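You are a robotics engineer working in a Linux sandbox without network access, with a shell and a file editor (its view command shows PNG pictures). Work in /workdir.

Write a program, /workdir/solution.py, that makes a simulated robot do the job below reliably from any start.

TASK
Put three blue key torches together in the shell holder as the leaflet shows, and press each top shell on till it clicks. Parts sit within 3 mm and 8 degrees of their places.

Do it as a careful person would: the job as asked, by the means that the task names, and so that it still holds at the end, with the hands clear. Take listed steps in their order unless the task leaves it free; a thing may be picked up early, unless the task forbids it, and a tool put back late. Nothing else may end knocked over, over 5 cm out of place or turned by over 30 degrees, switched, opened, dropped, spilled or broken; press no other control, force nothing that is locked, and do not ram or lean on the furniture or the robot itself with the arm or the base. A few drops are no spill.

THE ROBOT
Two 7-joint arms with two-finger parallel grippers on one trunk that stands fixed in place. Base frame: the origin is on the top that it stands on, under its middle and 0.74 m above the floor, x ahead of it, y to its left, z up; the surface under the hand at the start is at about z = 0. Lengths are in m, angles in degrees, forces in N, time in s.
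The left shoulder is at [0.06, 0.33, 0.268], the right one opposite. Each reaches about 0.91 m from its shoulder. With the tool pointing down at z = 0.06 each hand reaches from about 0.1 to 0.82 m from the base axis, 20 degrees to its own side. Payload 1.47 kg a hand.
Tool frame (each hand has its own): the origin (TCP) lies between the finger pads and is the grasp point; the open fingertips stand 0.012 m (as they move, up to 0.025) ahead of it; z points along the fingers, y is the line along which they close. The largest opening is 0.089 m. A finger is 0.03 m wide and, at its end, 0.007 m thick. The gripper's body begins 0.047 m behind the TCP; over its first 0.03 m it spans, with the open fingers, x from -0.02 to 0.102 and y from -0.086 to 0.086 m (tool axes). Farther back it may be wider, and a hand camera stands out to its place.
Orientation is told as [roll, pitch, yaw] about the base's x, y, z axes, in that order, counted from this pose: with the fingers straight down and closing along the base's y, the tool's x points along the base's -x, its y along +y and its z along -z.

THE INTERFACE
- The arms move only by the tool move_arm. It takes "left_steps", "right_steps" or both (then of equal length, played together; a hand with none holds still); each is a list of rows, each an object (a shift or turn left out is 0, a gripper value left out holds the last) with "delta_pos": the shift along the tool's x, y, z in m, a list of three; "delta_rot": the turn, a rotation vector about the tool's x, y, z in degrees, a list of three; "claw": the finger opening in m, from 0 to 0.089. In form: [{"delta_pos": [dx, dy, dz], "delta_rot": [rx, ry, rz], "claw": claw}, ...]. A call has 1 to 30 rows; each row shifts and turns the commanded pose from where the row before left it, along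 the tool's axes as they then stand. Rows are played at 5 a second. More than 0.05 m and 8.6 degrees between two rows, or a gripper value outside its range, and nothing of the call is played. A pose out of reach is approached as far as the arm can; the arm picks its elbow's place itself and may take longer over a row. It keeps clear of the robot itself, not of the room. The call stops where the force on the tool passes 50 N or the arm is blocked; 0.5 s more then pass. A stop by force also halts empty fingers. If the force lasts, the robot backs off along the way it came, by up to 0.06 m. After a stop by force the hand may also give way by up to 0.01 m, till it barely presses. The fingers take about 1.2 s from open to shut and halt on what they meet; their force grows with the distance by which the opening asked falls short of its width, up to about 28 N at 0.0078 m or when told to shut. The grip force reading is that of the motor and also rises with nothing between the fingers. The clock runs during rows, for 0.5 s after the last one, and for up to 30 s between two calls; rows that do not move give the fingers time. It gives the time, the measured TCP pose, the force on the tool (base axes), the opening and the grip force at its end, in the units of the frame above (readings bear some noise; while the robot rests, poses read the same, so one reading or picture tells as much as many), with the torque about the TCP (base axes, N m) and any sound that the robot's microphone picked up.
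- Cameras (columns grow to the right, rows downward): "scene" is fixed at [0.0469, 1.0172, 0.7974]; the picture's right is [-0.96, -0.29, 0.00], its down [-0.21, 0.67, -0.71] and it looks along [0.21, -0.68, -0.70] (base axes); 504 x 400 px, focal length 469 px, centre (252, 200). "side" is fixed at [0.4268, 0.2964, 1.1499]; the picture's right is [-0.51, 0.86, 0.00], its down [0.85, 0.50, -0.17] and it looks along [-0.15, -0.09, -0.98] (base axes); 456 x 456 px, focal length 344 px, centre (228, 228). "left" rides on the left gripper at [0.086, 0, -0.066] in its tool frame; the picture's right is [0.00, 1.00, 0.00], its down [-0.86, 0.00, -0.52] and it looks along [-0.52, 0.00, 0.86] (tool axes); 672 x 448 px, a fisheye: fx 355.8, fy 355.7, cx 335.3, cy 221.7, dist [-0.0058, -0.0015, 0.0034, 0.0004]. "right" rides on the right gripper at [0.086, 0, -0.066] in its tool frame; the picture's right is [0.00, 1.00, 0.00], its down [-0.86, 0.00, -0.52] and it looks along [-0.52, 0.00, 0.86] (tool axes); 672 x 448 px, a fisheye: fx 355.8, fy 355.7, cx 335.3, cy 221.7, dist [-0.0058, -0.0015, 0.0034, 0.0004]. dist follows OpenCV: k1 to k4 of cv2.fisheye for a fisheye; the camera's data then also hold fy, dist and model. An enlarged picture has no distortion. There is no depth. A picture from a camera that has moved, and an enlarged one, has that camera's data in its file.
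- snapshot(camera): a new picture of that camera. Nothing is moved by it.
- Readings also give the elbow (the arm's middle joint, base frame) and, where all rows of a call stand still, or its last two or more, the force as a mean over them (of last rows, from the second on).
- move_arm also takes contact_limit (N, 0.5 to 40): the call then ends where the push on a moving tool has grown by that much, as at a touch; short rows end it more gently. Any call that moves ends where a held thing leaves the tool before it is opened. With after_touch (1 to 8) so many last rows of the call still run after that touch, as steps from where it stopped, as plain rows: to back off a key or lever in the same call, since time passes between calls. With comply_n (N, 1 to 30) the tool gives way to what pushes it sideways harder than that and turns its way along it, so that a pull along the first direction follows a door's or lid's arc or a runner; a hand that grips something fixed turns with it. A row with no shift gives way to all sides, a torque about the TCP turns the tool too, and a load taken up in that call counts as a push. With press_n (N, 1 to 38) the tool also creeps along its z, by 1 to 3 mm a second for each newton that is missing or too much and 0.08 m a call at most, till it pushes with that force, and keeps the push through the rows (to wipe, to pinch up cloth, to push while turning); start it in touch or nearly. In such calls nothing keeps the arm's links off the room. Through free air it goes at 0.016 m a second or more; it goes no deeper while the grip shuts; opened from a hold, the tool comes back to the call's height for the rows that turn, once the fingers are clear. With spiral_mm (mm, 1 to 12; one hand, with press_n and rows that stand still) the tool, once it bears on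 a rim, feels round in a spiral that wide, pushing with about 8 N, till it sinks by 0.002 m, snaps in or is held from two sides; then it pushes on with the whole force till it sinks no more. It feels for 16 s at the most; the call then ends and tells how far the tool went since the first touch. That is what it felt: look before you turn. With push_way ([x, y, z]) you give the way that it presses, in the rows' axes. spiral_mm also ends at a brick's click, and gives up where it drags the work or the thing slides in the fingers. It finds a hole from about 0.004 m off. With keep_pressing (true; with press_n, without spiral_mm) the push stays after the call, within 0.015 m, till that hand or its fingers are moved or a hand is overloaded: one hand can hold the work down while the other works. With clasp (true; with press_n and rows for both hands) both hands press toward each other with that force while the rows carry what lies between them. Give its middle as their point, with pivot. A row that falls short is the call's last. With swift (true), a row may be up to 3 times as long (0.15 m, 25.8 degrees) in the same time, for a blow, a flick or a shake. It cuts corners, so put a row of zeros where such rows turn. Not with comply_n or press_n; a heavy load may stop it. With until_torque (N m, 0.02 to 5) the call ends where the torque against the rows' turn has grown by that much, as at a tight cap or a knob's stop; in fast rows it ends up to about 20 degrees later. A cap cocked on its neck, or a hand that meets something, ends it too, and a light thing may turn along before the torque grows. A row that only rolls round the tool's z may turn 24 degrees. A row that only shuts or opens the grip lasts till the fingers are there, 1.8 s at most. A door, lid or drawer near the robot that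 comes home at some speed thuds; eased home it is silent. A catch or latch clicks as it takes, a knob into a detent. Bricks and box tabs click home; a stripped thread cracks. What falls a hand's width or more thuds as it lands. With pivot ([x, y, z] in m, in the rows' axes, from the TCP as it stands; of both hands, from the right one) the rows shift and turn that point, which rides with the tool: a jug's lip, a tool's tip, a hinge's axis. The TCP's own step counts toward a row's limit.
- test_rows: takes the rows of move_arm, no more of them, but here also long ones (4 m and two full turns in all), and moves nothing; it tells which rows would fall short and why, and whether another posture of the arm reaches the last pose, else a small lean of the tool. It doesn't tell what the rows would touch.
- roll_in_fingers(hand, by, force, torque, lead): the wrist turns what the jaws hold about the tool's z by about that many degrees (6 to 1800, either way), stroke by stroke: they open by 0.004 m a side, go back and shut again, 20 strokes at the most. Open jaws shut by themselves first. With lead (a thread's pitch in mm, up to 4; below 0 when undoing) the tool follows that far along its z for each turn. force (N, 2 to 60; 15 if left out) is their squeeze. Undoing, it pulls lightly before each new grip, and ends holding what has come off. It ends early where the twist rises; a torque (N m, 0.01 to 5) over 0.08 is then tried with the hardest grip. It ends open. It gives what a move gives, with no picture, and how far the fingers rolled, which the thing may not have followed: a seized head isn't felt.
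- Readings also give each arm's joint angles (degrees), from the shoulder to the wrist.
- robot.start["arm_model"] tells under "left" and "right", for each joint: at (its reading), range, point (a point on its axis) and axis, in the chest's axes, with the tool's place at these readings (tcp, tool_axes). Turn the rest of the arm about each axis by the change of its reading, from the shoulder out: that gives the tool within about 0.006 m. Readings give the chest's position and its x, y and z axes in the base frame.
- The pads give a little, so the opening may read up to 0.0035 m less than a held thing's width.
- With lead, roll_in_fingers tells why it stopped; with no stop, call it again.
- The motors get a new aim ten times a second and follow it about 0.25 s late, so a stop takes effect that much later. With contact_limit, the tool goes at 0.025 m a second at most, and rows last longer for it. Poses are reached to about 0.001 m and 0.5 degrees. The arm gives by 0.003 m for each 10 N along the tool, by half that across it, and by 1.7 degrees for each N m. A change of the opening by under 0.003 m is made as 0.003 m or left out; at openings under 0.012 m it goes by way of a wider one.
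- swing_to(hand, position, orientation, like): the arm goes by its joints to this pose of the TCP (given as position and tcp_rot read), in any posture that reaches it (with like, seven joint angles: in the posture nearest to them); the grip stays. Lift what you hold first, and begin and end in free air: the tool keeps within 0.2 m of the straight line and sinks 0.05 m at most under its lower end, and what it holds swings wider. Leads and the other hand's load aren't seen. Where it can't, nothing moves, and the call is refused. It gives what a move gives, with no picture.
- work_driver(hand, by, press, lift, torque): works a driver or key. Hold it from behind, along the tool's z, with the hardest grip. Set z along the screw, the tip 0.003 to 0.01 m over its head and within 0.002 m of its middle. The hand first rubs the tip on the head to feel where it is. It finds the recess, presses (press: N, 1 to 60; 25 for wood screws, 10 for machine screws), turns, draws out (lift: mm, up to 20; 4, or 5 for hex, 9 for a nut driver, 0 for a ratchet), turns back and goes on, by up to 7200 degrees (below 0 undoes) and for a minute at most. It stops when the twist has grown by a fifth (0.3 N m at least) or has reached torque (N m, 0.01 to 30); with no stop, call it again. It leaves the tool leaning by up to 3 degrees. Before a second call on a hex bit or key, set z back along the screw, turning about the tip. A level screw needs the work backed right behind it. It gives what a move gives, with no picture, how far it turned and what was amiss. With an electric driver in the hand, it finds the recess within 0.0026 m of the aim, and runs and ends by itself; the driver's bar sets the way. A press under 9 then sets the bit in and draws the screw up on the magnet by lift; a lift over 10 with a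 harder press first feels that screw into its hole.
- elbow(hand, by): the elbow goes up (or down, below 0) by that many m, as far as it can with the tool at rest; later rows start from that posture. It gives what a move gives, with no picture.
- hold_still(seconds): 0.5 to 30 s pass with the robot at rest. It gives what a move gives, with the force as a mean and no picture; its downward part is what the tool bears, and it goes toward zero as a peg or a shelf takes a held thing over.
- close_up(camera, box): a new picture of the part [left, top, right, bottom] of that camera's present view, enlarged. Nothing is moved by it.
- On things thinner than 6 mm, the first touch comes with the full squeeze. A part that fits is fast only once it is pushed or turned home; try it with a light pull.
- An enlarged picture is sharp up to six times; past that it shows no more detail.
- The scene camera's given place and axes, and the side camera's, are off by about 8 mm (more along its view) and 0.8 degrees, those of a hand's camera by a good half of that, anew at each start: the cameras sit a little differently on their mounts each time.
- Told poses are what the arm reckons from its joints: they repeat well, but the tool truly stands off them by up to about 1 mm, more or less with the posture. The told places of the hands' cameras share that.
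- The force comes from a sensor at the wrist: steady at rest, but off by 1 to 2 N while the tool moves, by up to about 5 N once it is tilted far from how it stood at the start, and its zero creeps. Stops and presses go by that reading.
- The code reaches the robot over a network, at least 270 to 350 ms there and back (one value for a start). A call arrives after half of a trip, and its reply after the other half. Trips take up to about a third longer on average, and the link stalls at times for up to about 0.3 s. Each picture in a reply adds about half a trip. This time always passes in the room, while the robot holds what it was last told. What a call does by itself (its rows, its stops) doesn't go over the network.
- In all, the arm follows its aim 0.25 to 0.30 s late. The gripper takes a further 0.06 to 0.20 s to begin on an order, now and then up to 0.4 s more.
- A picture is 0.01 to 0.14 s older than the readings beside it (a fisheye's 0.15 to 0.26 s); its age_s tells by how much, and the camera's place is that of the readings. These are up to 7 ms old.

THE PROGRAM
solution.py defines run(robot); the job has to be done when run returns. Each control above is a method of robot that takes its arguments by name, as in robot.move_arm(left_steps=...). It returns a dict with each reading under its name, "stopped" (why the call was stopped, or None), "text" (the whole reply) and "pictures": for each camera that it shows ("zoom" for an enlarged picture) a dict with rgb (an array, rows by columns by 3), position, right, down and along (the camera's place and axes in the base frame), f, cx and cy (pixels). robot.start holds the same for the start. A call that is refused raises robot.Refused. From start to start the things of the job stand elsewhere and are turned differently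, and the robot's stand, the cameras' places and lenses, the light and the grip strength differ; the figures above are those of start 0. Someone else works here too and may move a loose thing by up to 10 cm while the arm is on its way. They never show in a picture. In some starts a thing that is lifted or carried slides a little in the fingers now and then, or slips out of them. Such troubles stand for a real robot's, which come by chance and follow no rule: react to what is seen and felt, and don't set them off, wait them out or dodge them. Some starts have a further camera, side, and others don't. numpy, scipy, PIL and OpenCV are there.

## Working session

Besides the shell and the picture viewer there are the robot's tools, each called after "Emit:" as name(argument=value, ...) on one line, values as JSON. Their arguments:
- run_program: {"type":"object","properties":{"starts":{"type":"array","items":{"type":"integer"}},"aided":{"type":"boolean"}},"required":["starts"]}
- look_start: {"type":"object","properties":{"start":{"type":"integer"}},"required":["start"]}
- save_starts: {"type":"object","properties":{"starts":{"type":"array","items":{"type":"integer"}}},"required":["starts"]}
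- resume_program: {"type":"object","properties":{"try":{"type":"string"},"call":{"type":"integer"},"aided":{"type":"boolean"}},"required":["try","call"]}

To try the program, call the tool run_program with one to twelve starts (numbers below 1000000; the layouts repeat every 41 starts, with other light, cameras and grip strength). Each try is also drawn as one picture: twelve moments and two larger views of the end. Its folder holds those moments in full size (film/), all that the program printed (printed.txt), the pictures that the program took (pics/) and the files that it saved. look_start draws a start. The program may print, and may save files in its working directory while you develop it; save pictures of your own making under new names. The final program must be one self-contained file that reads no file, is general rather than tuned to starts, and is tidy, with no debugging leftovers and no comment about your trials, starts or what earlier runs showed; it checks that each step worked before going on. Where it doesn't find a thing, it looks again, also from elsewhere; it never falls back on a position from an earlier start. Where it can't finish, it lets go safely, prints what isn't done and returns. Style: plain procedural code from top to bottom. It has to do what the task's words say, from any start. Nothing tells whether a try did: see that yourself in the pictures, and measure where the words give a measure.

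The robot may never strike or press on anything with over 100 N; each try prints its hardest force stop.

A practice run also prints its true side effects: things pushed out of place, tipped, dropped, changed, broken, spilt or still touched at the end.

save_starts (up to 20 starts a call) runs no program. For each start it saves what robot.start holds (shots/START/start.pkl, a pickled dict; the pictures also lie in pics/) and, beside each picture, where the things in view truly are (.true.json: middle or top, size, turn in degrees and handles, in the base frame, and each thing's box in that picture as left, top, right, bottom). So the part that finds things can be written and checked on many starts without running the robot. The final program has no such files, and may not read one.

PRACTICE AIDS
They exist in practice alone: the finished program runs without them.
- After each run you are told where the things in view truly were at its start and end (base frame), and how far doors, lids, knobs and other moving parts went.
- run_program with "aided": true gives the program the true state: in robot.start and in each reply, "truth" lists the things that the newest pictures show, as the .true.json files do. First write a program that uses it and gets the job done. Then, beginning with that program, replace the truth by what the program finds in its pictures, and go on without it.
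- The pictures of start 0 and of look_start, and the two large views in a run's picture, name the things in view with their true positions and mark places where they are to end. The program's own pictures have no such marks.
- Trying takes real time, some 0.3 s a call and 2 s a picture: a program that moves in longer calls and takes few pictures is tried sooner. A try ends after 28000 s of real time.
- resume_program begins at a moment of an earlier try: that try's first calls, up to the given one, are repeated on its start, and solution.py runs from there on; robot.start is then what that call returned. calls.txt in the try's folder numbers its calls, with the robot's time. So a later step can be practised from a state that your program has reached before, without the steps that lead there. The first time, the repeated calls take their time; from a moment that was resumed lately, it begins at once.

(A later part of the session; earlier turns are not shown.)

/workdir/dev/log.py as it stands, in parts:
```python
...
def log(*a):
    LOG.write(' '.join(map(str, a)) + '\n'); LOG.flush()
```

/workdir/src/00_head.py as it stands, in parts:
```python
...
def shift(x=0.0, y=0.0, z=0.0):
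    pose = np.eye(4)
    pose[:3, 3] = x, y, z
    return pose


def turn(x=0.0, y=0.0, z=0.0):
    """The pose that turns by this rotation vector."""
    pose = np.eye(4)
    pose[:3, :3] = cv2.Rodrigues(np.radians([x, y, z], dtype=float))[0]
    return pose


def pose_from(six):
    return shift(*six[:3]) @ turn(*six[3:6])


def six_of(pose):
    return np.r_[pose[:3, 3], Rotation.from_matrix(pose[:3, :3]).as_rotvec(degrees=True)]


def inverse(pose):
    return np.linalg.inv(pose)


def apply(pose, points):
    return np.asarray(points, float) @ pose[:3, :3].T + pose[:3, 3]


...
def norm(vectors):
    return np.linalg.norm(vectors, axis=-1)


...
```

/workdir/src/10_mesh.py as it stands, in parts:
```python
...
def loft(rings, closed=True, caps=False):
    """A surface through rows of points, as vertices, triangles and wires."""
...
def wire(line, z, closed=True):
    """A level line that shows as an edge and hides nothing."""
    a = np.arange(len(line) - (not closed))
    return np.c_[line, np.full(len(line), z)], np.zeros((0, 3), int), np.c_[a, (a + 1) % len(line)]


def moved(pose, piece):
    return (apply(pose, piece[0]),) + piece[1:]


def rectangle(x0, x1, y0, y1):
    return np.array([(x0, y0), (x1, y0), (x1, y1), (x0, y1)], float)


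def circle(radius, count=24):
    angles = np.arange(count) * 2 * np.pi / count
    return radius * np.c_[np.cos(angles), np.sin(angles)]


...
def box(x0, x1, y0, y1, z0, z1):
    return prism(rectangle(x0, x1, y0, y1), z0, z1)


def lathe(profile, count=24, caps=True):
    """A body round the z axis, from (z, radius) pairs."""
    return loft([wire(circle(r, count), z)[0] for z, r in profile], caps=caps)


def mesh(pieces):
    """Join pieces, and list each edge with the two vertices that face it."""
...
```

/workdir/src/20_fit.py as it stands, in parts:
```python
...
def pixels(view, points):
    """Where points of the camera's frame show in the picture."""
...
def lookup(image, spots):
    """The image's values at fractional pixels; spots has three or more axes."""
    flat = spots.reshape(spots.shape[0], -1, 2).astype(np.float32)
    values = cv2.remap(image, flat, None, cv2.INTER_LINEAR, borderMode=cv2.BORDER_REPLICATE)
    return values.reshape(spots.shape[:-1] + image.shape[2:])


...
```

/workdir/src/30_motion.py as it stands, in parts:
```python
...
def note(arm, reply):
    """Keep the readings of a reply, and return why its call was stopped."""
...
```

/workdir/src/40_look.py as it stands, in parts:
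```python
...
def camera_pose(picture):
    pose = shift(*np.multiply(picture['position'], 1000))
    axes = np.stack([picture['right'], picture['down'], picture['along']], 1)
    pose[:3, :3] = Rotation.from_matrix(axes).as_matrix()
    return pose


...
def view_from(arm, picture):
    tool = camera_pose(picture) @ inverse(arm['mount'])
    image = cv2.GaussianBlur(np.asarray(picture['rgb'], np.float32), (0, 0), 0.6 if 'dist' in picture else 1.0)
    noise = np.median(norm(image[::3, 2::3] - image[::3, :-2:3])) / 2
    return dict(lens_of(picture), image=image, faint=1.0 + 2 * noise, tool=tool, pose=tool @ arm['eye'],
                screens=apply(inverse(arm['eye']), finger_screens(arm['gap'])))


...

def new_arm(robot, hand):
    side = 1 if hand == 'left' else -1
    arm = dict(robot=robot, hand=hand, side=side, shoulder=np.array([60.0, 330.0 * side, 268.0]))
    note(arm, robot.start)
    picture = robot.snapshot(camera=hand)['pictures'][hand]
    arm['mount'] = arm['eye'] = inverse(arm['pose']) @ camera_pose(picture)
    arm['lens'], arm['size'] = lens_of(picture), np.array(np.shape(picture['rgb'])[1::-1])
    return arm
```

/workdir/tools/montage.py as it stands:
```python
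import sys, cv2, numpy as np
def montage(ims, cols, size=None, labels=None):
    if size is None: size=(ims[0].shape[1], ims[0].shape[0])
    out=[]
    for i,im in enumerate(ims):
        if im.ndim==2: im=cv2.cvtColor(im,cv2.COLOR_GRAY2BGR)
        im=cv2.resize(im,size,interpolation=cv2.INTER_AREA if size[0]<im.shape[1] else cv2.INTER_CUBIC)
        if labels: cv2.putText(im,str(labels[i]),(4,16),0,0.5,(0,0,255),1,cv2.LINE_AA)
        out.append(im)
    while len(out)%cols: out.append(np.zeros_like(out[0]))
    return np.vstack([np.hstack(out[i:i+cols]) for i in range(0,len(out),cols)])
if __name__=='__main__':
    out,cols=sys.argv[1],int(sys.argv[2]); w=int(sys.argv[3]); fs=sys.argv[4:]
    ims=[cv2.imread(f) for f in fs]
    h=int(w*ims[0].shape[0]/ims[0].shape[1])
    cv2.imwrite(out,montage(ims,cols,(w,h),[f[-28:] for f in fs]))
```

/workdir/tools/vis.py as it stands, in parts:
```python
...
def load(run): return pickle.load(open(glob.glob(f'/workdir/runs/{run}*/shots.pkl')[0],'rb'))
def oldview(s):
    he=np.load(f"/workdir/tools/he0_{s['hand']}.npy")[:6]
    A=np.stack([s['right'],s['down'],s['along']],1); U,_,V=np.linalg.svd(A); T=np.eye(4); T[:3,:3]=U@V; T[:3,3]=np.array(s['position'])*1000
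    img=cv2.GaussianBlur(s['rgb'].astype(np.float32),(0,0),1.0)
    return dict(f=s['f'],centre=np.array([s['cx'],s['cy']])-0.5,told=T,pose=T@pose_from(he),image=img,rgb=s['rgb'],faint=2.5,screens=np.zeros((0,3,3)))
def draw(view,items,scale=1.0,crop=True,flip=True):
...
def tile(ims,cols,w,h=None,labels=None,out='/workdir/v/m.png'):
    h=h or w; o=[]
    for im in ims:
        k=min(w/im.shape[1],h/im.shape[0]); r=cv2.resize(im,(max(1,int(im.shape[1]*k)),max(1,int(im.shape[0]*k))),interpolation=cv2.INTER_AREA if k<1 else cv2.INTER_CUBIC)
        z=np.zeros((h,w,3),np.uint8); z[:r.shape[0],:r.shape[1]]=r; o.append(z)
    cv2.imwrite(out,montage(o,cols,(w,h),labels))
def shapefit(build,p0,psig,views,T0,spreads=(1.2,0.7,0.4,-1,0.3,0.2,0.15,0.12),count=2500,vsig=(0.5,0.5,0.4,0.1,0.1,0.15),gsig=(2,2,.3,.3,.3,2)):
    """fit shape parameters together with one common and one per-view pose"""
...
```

View /workdir/v/m.png

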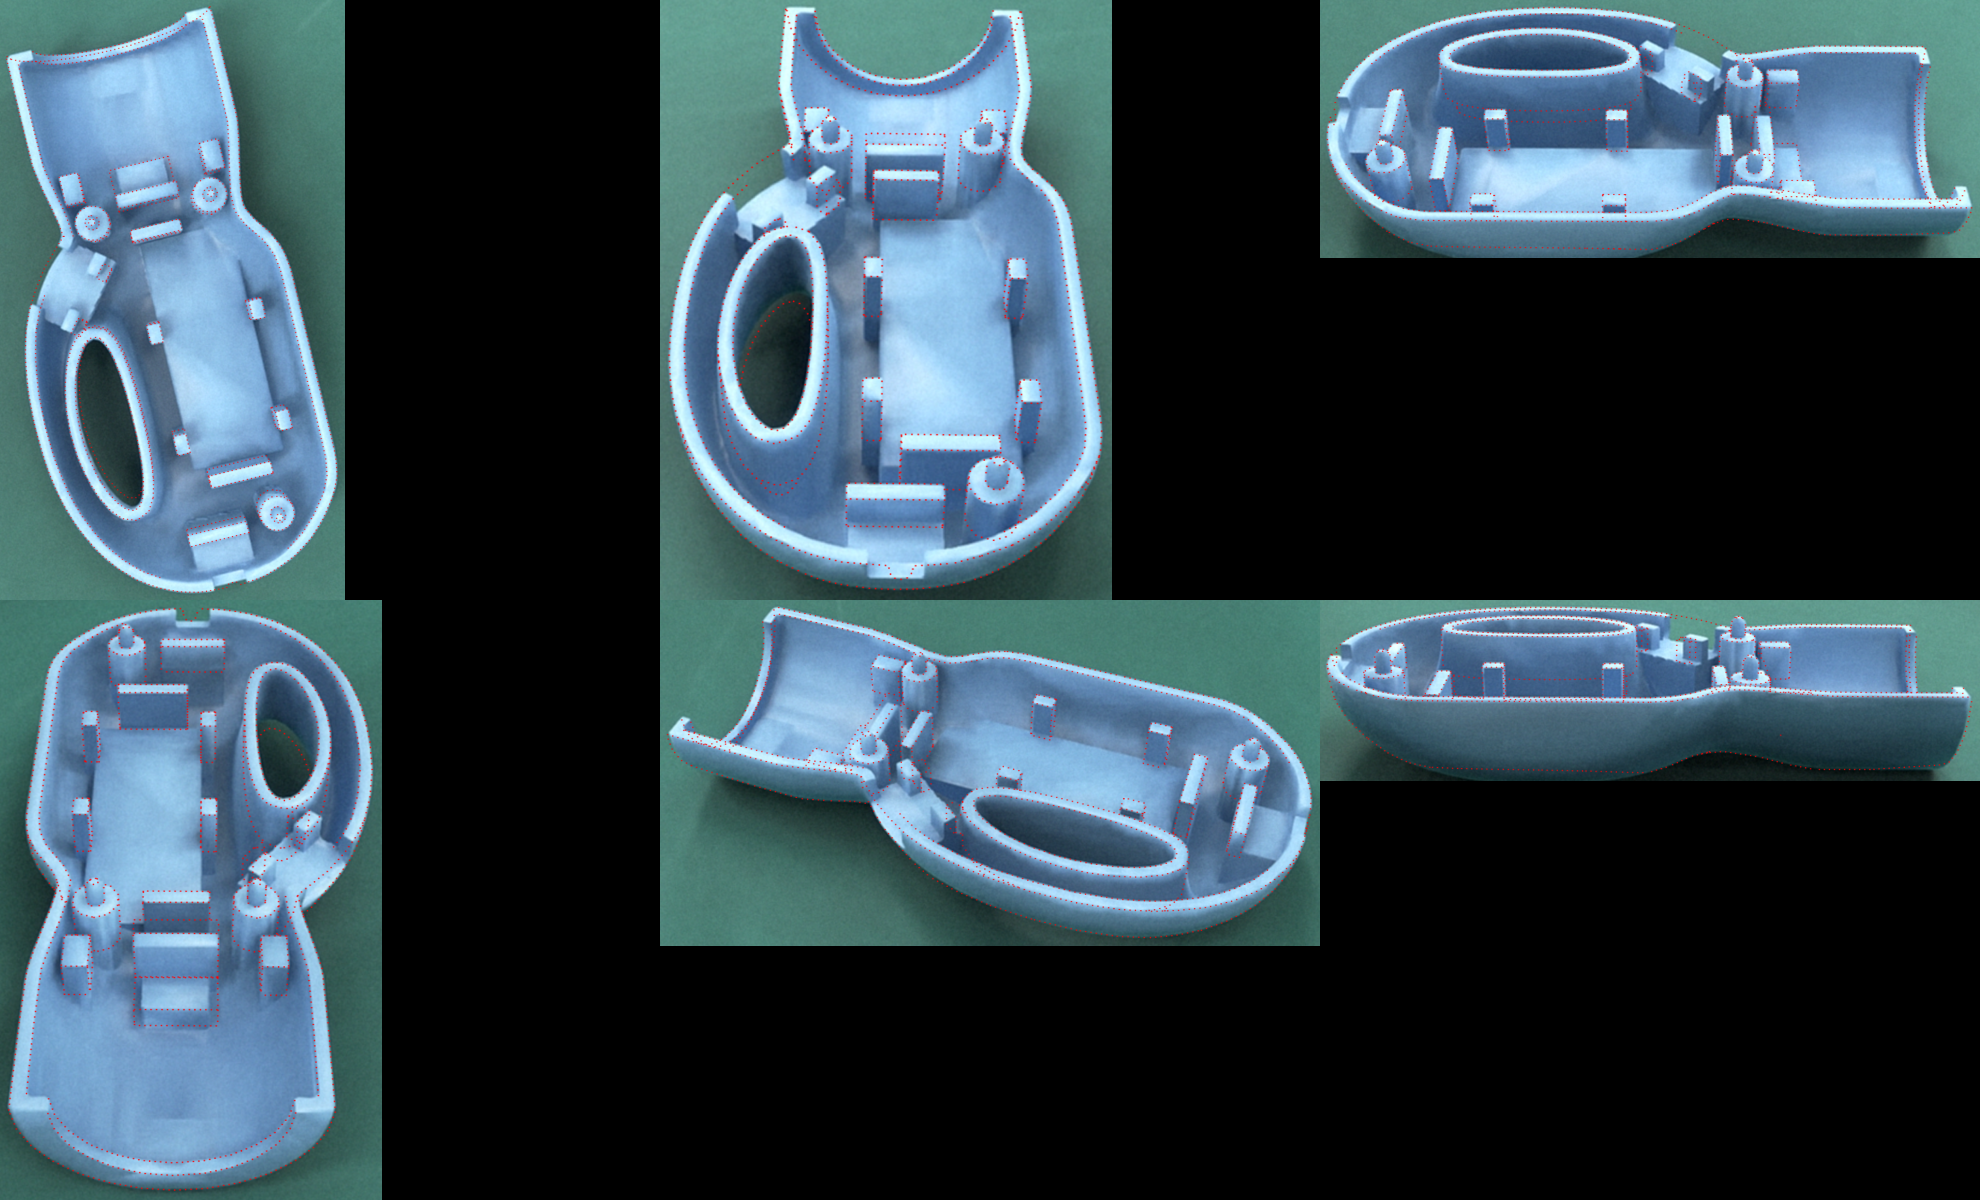

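```bash
cd /workdir/tools; cat >> vis.py <<'E'
def rect(view,T,F,ext,res=0.04,grid=2):
    """picture of the plane z=0 of frame F (in the model's frame); T is the model in the camera's frame"""
    us=np.arange(ext[0],ext[1],res); vs=np.arange(ext[3],ext[2],-res); U,W=np.meshgrid(us,vs)
    uv=pixels(view,apply(T@F,np.stack([U,W,0*U],-1))).astype(np.float32)
    im=cv2.remap(np.ascontiguousarray(view['rgb'][:,:,::-1]),uv,None,cv2.INTER_CUBIC); o=im.copy()
    for u in range(int(np.ceil(ext[0]/grid))*grid,int(ext[1])+1,grid):
        x=int(round((u-ext[0])/res)); cv2.line(o,(x,0),(x,len(vs)),(0,255,255),1); cv2.putText(im,str(u),(x+2,12),0,0.45,(0,0,255),1,cv2.LINE_AA)
    for v in range(int(np.ceil(ext[2]/grid))*grid,int(ext[3])+1,grid):
        y=int(round((ext[3]-v)/res)); cv2.line(o,(0,y),(len(us),y),(0,255,255),1); cv2.putText(im,str(v),(2,y-2),0,0.45,(0,0,255),1,cv2.LINE_AA)
    return cv2.addWeighted(im,0.8,o,0.2,0)
E
cat > t1.py <<'E'
from vis import *
from scipy.optimize import least_squares
S=[s for s in load('006') if s['tag']=='bottom']; V=[oldview(s) for s in S]; Ts=pickle.load(open('shell_T.pkl','rb'))
M=shift(86,0,-66)@turn(-24.4,-24.4,87.6)
for mode in ('cam','tcp'):
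    tools=[]
    for s in S:
        a=dict(hand=s['hand']); note(a,s['read']); tools.append(a['pose'] if mode=='tcp' else camera_pose(s)@inverse(M))
    T0=shift(299,538,0)@turn(z=149)@shift(0,-3.4)
    f=lambda x:np.concatenate([six_of(inverse(T0@pose_from(x[6:]))@t@M@pose_from(x[:6])@T)*[1,1,1,1.5,1.5,1.5] for t,T in zip(tools,Ts)])
    r=least_squares(f,np.zeros(12)); print(mode,np.round(r.x,2),np.sqrt((r.fun**2).mean())); print(np.round(r.fun.reshape(-1,6),2))
F=shift(6.97,15.6)@turn(z=51.5-90)
ims=[rect(V[i],Ts[i],F@shift(z=z),(-14,14,-14,10),0.045) for i,z in [(0,16),(0,12),(4,16),(2,16)]]+[rect(V[0],Ts[0],shift(z=16),(-48,-24,-12,12),0.045),rect(V[0],Ts[0],shift(z=16),(26,48,-2,20),0.045)]
tile(ims,3,622,534)
E
python t1.py
```

```text
cam [ 0.65  3.59  5.35  0.16 -0.01 -0.49 -1.4  -0.28 -0.54 -0.06 -0.07  0.08] 0.13688285776213152
[[ 0.21 -0.03  0.17  0.06  0.02  0.03]
 [-0.08 -0.02 -0.03 -0.02  0.02 -0.  ]
 [ 0.25 -0.13  0.14 -0.04 -0.08 -0.11]
 [-0.07 -0.11 -0.37  0.01  0.05 -0.06]
 [-0.09  0.01  0.3   0.06 -0.07  0.16]
 [-0.21  0.27 -0.21 -0.07  0.05 -0.02]]
tcp [ 0.57  3.18  5.07  0.14 -0.01 -0.49 -1.12  0.23 -0.11 -0.03 -0.03  0.1 ] 0.07361172500352361
[[ 0.04 -0.07  0.18  0.09 -0.04  0.07]
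 [-0.08  0.09  0.1   0.   -0.01 -0.01]
 [ 0.02  0.13 -0.07 -0.04 -0.1  -0.07]
 [-0.02 -0.05 -0.14 -0.03  0.12  0.  ]
 [ 0.   -0.07 -0.05  0.07 -0.03  0.08]
 [ 0.04 -0.03 -0.02 -0.1   0.06 -0.07]]
```

View /workdir/v/m.png

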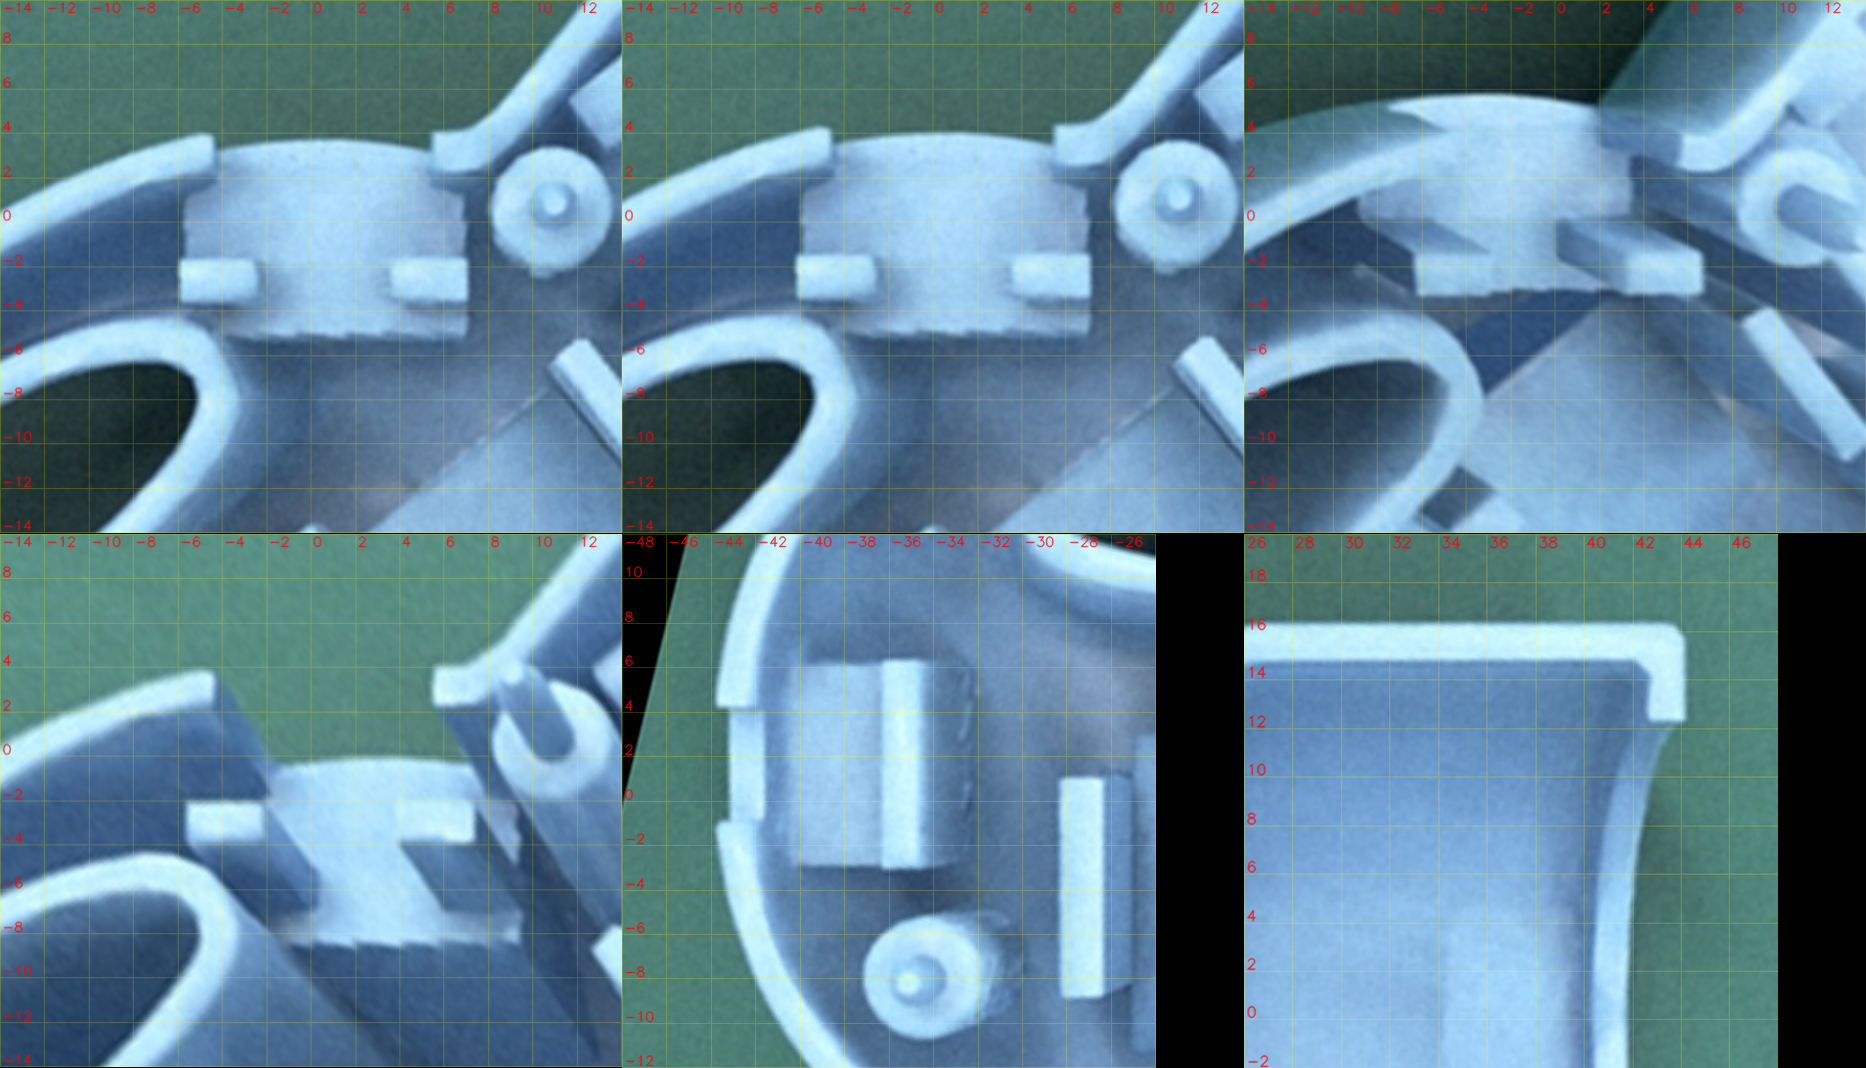

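```bash
cd /workdir; cat > src/15_models.py <<'E'


# ------------------------------------------------------------------ the parts, as measured in close pictures

RIM = 16.0
PLATE = 8.0
NEST_PITCH = 80.0

# Sections of a shell: x, its two sides at the rim, and its depth.
SECTIONS = np.array([
    (-43.8, -1.0, 4.2, 2.3), (-43.4, -3.6, 6.6, 4.0), (-42.7, -6.1, 9.6, 5.9), (-41.5, -9.0, 12.3, 7.6),
    (-39.5, -12.1, 15.4, 9.6), (-37, -14.6, 18.0, 11.6), (-34, -16.9, 20.3, 13.4), (-31, -18.4, 21.9, 14.7),
    (-28, -18.9, 23.2, 15.4), (-24, -18.9, 24.3, 15.8), (-19, -18.9, 25.1, 16), (-13, -18.9, 25.5, 16),
    (-7, -18.9, 25.2, 16), (-2, -18.9, 24.4, 16), (2, -18.9, 23.3, 15.8), (5, -18.4, 22.1, 15.1),
    (8, -17.1, 20.3, 14.2), (11, -15.0, 18.2, 13.9), (13, -14.1, 16.2, 13.9), (15, -14.1, 14.2, 14.1),
    (18, -14.6, 14.6, 14.6), (22, -15.5, 15.5, 15.4), (26, -16.3, 16.3, 16), (43.5, -16.3, 16.3, 16),
    (44.2, -15.7, 15.7, 15.5)])
OUTLINE = np.vstack([SECTIONS[::-1, [0, 2]], SECTIONS[:, [0, 1]]])
HOLE = circle(1) * [13.83, 4.18] + [-15.0, 14.0] - np.outer(2 * circle(1)[:, 0] ** 2 - 1, [0, 0.56])
NOTCH = shift(7.4, 15.26, 12.0) @ turn(z=-38.5)
ALONG_X = turn(y=90)


def inset(line, by):
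    along = np.gradient(line, axis=0)
    return line + by * along[:, ::-1] * [-1, 1] / norm(along)[:, None]


def dome(sections, sense):
    """A shell's outside; sense is 1 for the top shell and -1 for the bottom one."""
    x, low, high, depth = sections.T[:, :, None]
    power = 2 / np.interp(x, [5, 18], [2.35, 2.0])
    across, up = circle(1, 28)[:15].T
    y = (high + low + (high - low) * np.sign(across) * np.abs(across) ** power) / 2
    return loft(np.stack([x + 0 * y, y, RIM + sense * depth * np.abs(up) ** power], -1), closed=False)


def lip(x, sense):
    return moved(shift(z=RIM) @ ALONG_X, wire(circle(12.42)[:13, ::-1] * [-sense, 1], x, False))


def bottom_shell():
    inner, collar = inset(OUTLINE, 1.57), inset(HOLE, -1.57)
    inner[[1, -2], 0] = 42.6
    pieces = [dome(SECTIONS, -1), lip(44.2, -1), lip(42.65, -1)]
    pieces += [wire(part, RIM, False) for part in (inner[1:6], inner[9:24], inner[26:-1])]
    pieces += [wire(HOLE, RIM), wire(collar, RIM)]
    pieces += [box(x - 1.55, x + 1.55, y, y + 2, 7, 13.05) for x in (-21.03, -3.11) for y in (-13.64, 2.93)]
    pieces += [box(-28.8, -26.84, -9.0, 0.95, 7, 13.05), box(11.77, 13.6, -4, 4, 7, 13.05),
               box(17.26, 19.33, -4.95, 4.95, 7, 14.1), box(-36.4, -34.6, -3, 6.3, 11.7, 15.6)]
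    pieces += [box(19.7, 24.3, y, y + 2.94, 11, 14.1) for y in (-12.8, 9.86)]
    pieces += [moved(NOTCH, box(x, x + 3.45, -3.5, -1.65, 0, 3.5)) for x in (-6.45, 3.0)]
    post = lathe([(12, 2.73), (RIM, 2.73), (RIM, 1.07), (18.4, 1.07), (19.2, 0.5)], 10)
    return mesh(pieces + [moved(shift(x, y), post) for x, y in ((15.92, 9.35), (15.92, -9.35), (-34.43, -7.98))])


def top_shell(sections=SECTIONS, flare=0.6):
    hole = inset(HOLE, -flare)
    low, high, depth = (np.interp(hole[:, 0], sections[:, 0], column) for column in sections.T[1:])
    height = depth * (1 - np.abs((2 * hole[:, 1] - high - low) / (high - low)) ** 2.35) ** (1 / 2.35)
    return mesh([dome(sections, 1), lip(44.2, 1), wire(hole, RIM + height)])


def cell_module():
    return mesh([box(-18.4, 10.1, -8.8, 3.46, 0, 17.85), box(-18.9, 19.1, 3.46, 5.09, 0, 17.85),
                 box(11.6, 17.6, 5.09, 7.9, 6, 11.85), wire(rectangle(-15, 6.65, -5, 1.45), 17.85),
                 moved(shift(14.6, 0, 9) @ turn(x=-90), lathe([(7.9, 1.8), (9.15, 1.8)], 10))])


def reflector():
    profile = [(-11, 8.75), (-10.19, 9.56), (-8.41, 9.56), (-8.41, 5.66), (-5.88, 5.66), (-3, 8.21), (0.5, 10.35),
               (4, 11.98), (7.28, 12.86), (7.28, 13.88), (10.75, 13.88), (10.75, 12.53), (-4.9, 3.0)]
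    return mesh([moved(ALONG_X, lathe(profile))])


def button():
    angles = np.radians(np.arange(16) // 4 * 90 + np.arange(16) % 4 * 30)
    corners = np.repeat([(1, 1), (-1, 1), (-1, -1), (1, -1)], 4, 0) * [2.77, 2.02]
    rings = [wire(corners + r * np.c_[np.cos(angles), np.sin(angles)], y)[0]
             for y, r in ((-0.09, 1.76), (4.24, 1.76), (5.12, 1.52), (5.76, 0.88), (6.0, 0.15))]
    return mesh([box(-2.45, 2.45, -5.9, -2.19, 0, 7.55), box(-6.56, 6.56, -2.19, -0.09, 0, 7.55),
                 moved(shift(z=3.78) @ turn(x=-90), loft(rings, caps=True))])


def swivel_ring():
    loop = [(-1.02, 13.1), (-1.02, 14.6), (-0.7, 14.9), (0.7, 14.9), (1.02, 14.6), (1.02, 13.1), (-1.02, 13.1)]
    barrel = [(3.82, 2.62), (6.86, 4.24), (13.96, 4.24), (14.85, 3.35), (14.85, 1.94), (18.81, 1.94),
              (18.81, 3.35), (19.7, 4.24), (22.07, 4.24), (22.96, 3.35)]
    return mesh([moved(shift(-8.2), lathe(loop, 32, False)), moved(ALONG_X, lathe(barrel, 16))])


def holder():
    """The printed outlines on the plate, whose top is z = 0."""
    return mesh([wire(line + [0, k * NEST_PITCH], 0) for k in (-1, 0, 1) for line in (OUTLINE, HOLE)])
E
python - <<'E'
import re
s=open('/workdir/src/40_look.py').read()
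s=s.replace("""    tool = camera_pose(picture) @ inverse(arm['mount'])
""","").replace("tool=tool, pose=tool @ arm['eye'],\n                screens","tool=arm['pose'],\n                pose=arm['pose'] @ arm['eye'], screens").replace("arm['mount'] = arm['eye'] =","arm['eye'] =")
s=s.replace('''def new_arm(''','''def overhead(view, middle, half, grain):
    """The same picture as a camera at its place would take it straight down.

    It shows a square round the middle, with grain mm to a pixel at the middle's height.
    """
    place = view['pose'][:3, 3]
    steps = np.arange(-half, half + grain / 2, grain)
    ground = middle + np.stack(np.broadcast_arrays(steps, -steps[:, None], 0.0), -1)
    seen = apply(inverse(view['pose']), ground)
    spots = pixels(view, seen)
    coarser = grain * view['f'] / norm(middle - place)
    image = cv2.GaussianBlur(view['image'], (0, 0), max(0.4 * coarser - 0.4, 0.01))
    shown = ((spots > 1) & (spots < np.array(image.shape[1::-1]) - 2)).all(-1) & (seen[..., 2] > 0)
    pose = shift(*place) @ turn(x=180)
    return dict(f=(place[2] - middle[2]) / grain, centre=((place - ground[0, 0]) * [1, -1, 0])[:2] / grain,
                image=lookup(image, spots), faint=view['faint'] * 1.5, pose=pose, ground=ground, shown=shown,
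                grain=grain, screens=apply(inverse(pose) @ view['pose'], view['screens']))


def new_arm(''')
open('/workdir/src/40_look.py','w').write(s)
E
cd tools; cat >> vis.py <<'E'
import json,os,re
def picview(f,gap=88.9):
    p=json.load(open(f[:-4]+'.json')); p['rgb']=cv2.imread(f)[:,:,::-1]
    M=shift(86.3,0,-65.9)@turn(-24.4,-24.4,87.6)
    v=view_from(dict(pose=camera_pose(p)@inverse(M),eye=M,gap=gap),p); v['rgb']=p['rgb']; return v
def runpics(run,start,pat='*'): return sorted(glob.glob(f'/workdir/runs/{run}_start{start}/pics/{pat}.png'))
def truth(n):
    d={}
    for f in glob.glob(f'/workdir/shots/{n}/pics/*.true.json'):
        j=json.load(open(f))
        for t in (j if isinstance(j,list) else j.get('things',j)): d[(t['name'],tuple(t['middle']))]=t
    return list(d.values())
E
head -c 400 ../shots/0/pics/000_scene.true.json; cat > t1.py <<'E'
from vis import *
import matplotlib
E
python t1.py 2>&1 | tail -1
cat > t1.py <<'E'
from vis import *
ims=[]
for n in range(10):
    fs=runpics('008',n)[-6:]; v=picview(fs[5]); o=overhead(v,np.array([v['pose'][0,3],v['pose'][1,3],8.]),300,1.5)
    L=np.log(o['image']+8); ch=np.stack([L[...,0]-L[...,1],L[...,2]-L[...,1],L[...,1]],-1)
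    g=o['shown']&(ch[...,0]<-0.25)&(ch[...,1]<0.03); m=np.median(ch[g],0); d=ch-m
    print(n,np.round(m,2),np.round(np.percentile(d[g],[2,98],axis=0).T.ravel(),2),round(v['faint'],1))
    if n in(0,2,5,9): ims+=[o['image'][...,::-1].astype(np.uint8)]+[cv2.applyColorMap(np.clip(128+k*d[...,i],0,255).astype(np.uint8),cv2.COLORMAP_TURBO) for i,k in enumerate((120,300,120))]
tile(ims,4,400)
E
python t1.py
```

```text
{"time_s": 0.0, "things": [{"name": "bottom shell", "centre": [0.299, 0.538, 0.01], "size": [0.088, 0.044, 0.019], "yaw": 149.0, "tilt": 0, "foot_top_z": [0.0, 0.019], "box": [183, 266, 221, 303]}, {"name": "cell module", "centre": [0.462, 0.151, 0.009], "size": [0.038, 0.018, 0.018], "yaw": 101.0, "tilt": 0, "foot_top_z": [0.0, 0.018], "box": [194, 143, 201, 158]}, {"name": "lamp reflector", "cenModuleNotFoundError: No module named 'matplotlib'
0 [-0.48 -0.09  5.02] [-0.07  0.1  -0.02  0.03 -0.29  0.11] 4.7
1 [-0.49 -0.05  4.93] [-0.07  0.08 -0.01  0.02 -0.28  0.08] 3.1
2 [-0.46 -0.09  4.87] [-0.07  0.08 -0.01  0.02 -0.25  0.12] 2.5
3 [-0.43 -0.11  4.86] [-0.06  0.08 -0.01  0.03 -0.33  0.11] 2.7
4 [-0.45 -0.09  4.95] [-0.08  0.11 -0.01  0.05 -0.26  0.08] 3.5
5 [-0.49 -0.08  5.04] [-0.07  0.07 -0.01  0.01 -0.24  0.14] 3.4
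6 [-0.54 -0.03  4.97] [-0.07  0.11 -0.01  0.02 -0.3   0.09] 2.8
7 [-0.51 -0.06  4.97] [-0.08  0.12 -0.02  0.03 -0.28  0.08] 4.8
8 [-0.4  -0.12  4.92] [-0.08  0.09 -0.01  0.03 -0.25  0.11] 3.3
9 [-0.46 -0.08  4.86] [-0.07  0.09 -0.01  0.02 -0.29  0.08] 3.2
```

View /workdir/v/m.png

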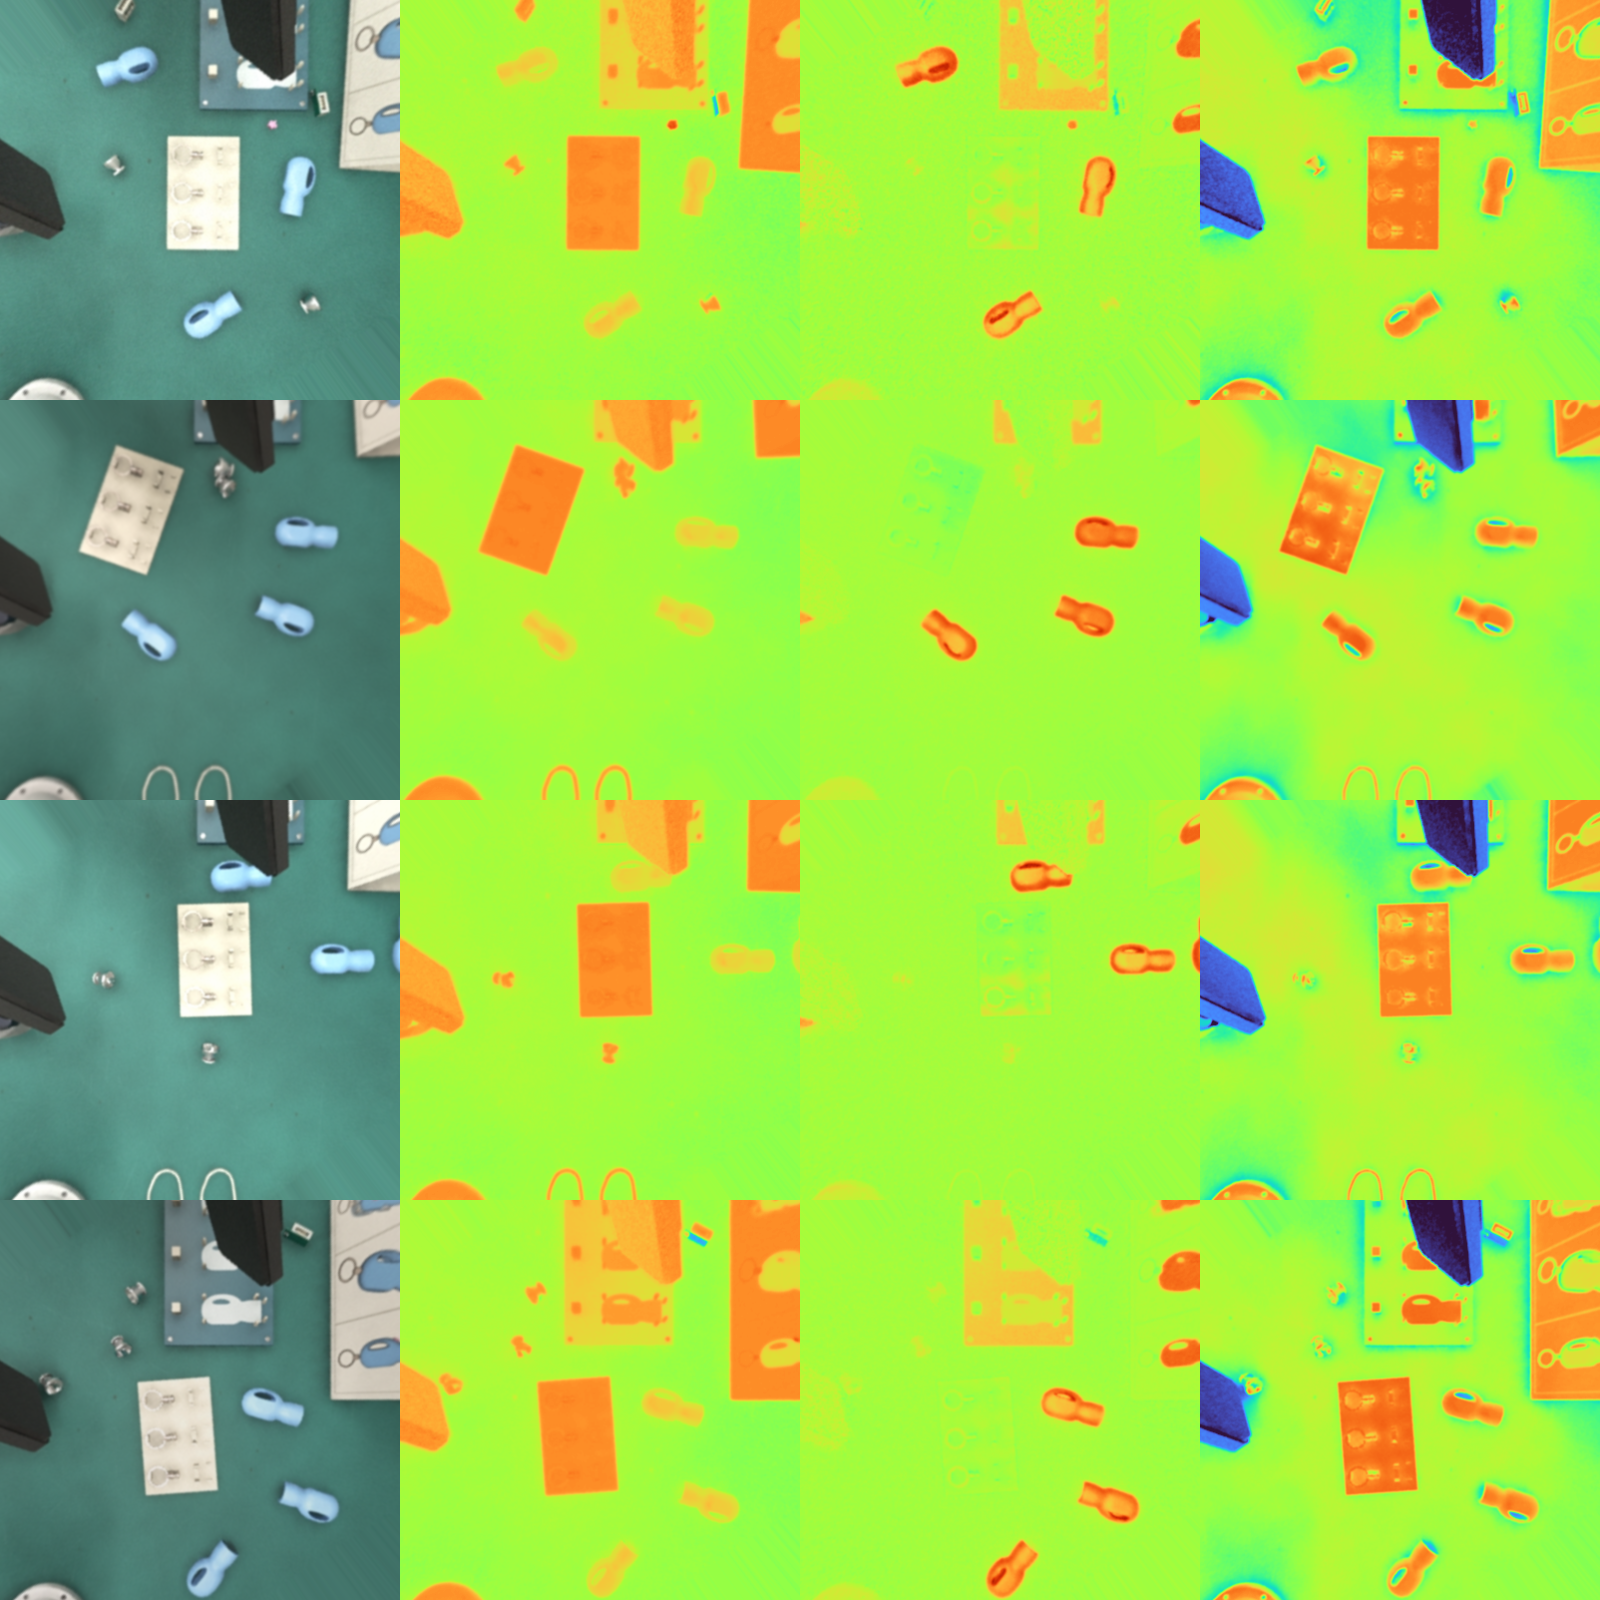

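```bash
cd /workdir/tools; sed -i "s/tuple(t\['middle'\])/tuple(t['centre'])/" vis.py; cat > t1.py <<'E'
from vis import *
def leaf(p):
    w,h,l,d=p
    return mesh([loft([[(0,-w,0),(0,w,0)],[(l,-w,h),(l,w,h)],[(d,-w,0),(d,w,0)]],closed=False)])
V=[picview(f) for f in runpics('008',0)[-6:]+runpics('008',0,'001_*')+runpics('008',0,'002_*')]
from scipy.optimize import least_squares
ims=[draw(v,[(leaf([200,280,100,200]),inverse(v['pose'])@shift(520,255,0)@turn(z=-3))],1,False,False) for v in [V[i] for i in (0,3,4,5,6,7)]]
sc=cv2.imread('/workdir/runs/008_start0/pics/000_scene.png'); sd=cv2.imread('/workdir/runs/008_start0/pics/000_side.png')
tile(ims+[sc,sd],3,672,448)
E
python t1.py
```

```text
(no output)
```

View /workdir/v/m.png

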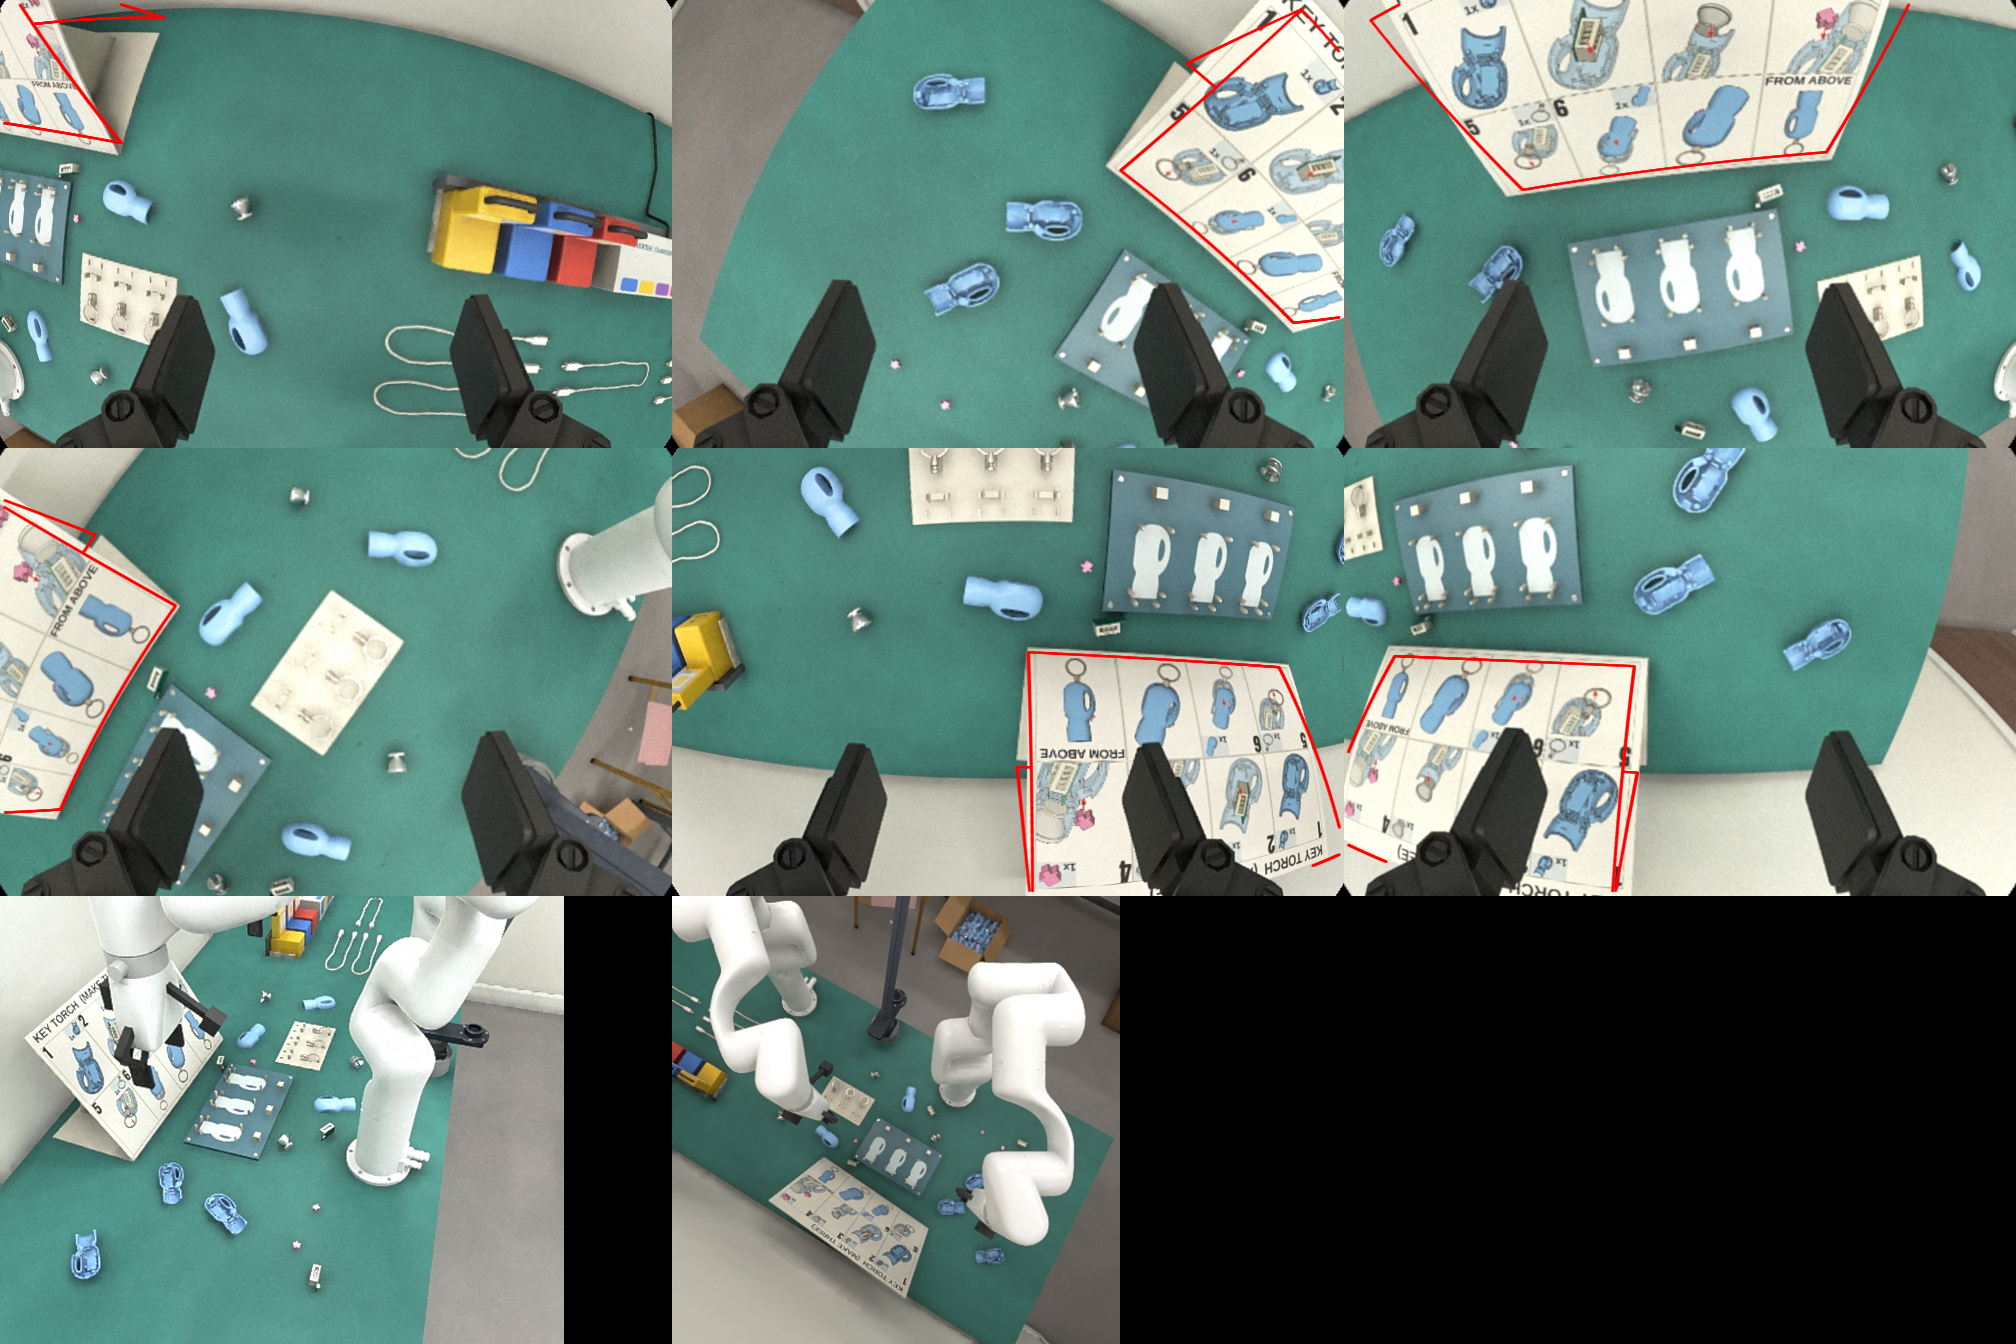

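```bash
cd /workdir/tools; cat > t1.py <<'E'
from vis import *
from scipy.optimize import least_squares
sc=picview('/workdir/runs/008_start0/pics/000_scene.png'); sd=picview('/workdir/runs/008_start0/pics/000_side.png')
V=[picview(f) for f in runpics('008',0)[-6:]+runpics('008',0,'001_*')+runpics('008',0,'002_*')]
def tri(obs): 
    r=least_squares(lambda p:np.concatenate([pixels(v,apply(inverse(v['pose']),p))-u for v,u in obs]),[550,250,50]); return np.round(r.x),np.round(r.fun,1)
print('top left',tri([(sc,(22,126)),(sd,(238,409))]))
print('bot left',tri([(sc,(120,237)),(sd,(261,339)),(V[3],(435,166)),(V[4],(165,196))]))
print('bot right',tri([(sd,(156,267)),(V[0],(121,155)),(V[4],(488,158)),(V[5],(178,156))]))
print('back right',tri([(V[0],(159,33)),(V[5],(100,87))]), tri([(sc,(47,215)),(V[3],(502,62))]))
def leaf(p):
    w,h,l,d=p
    return mesh([loft([[(0,-w,0),(0,w,0)],[(l,-w,h),(l,w,h)]],closed=False),wire(rectangle(0,d,-w,w),0)])
p,Ts=shapefit(leaf,[205,240,160,170],15,[V[i] for i in (0,3,4,5,6,7)]+[sc,sd],shift(505,258,0)@turn(z=-3),spreads=(-1,8,5,3,2),count=600,vsig=(3,3,3,.3,.3,.3),gsig=(10,10,.3,.1,.1,2)); print(p)
E
python t1.py
```

```text
top left (array([657., 460., 285.]), array([1.6, 0. , 0.2, 1.9]))
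bot left (array([520., 470.,  16.]), array([-3.1,  4. , -1.2,  3.4,  3.4,  2.3, -1.1,  2.4]))
bot right (array([498.,  51.,   6.]), array([-3.5,  1.8, -1.5, -4.5,  0.8,  1.4,  3.7,  2.2]))
back right (array([679.,  38.,  13.]), array([-1.5, -2.7,  3.1,  0.6])) (array([683., 470.,  48.]), array([ 0.6,  0.3,  0.2, -0.4]))
found 0.783 g [ 4.02  1.73  0.25  0.1   0.01 -0.23]
[[ -6.32   1.3   -8.63  -0.87  -0.61   0.06]
 [ -0.55  -1.66   4.96  -1.03  -0.61  -0.8 ]
 [  2.51   3.73   3.24  -0.16  -0.37  -0.47]
 [  4.75   8.64   6.69   1.06   0.12   0.01]
 [  5.13  10.83  -1.17   0.84   0.42   0.67]
 [ -4.06  -0.97  -1.62   0.9   -0.49  -0.01]
 [ 12.78 -15.31   2.75  -0.22  -0.6    0.56]
 [-13.87  -6.36  18.84   0.34   2.25  -0.02]]
[204.46964215 243.50855529 146.51251592 193.91726576]
```

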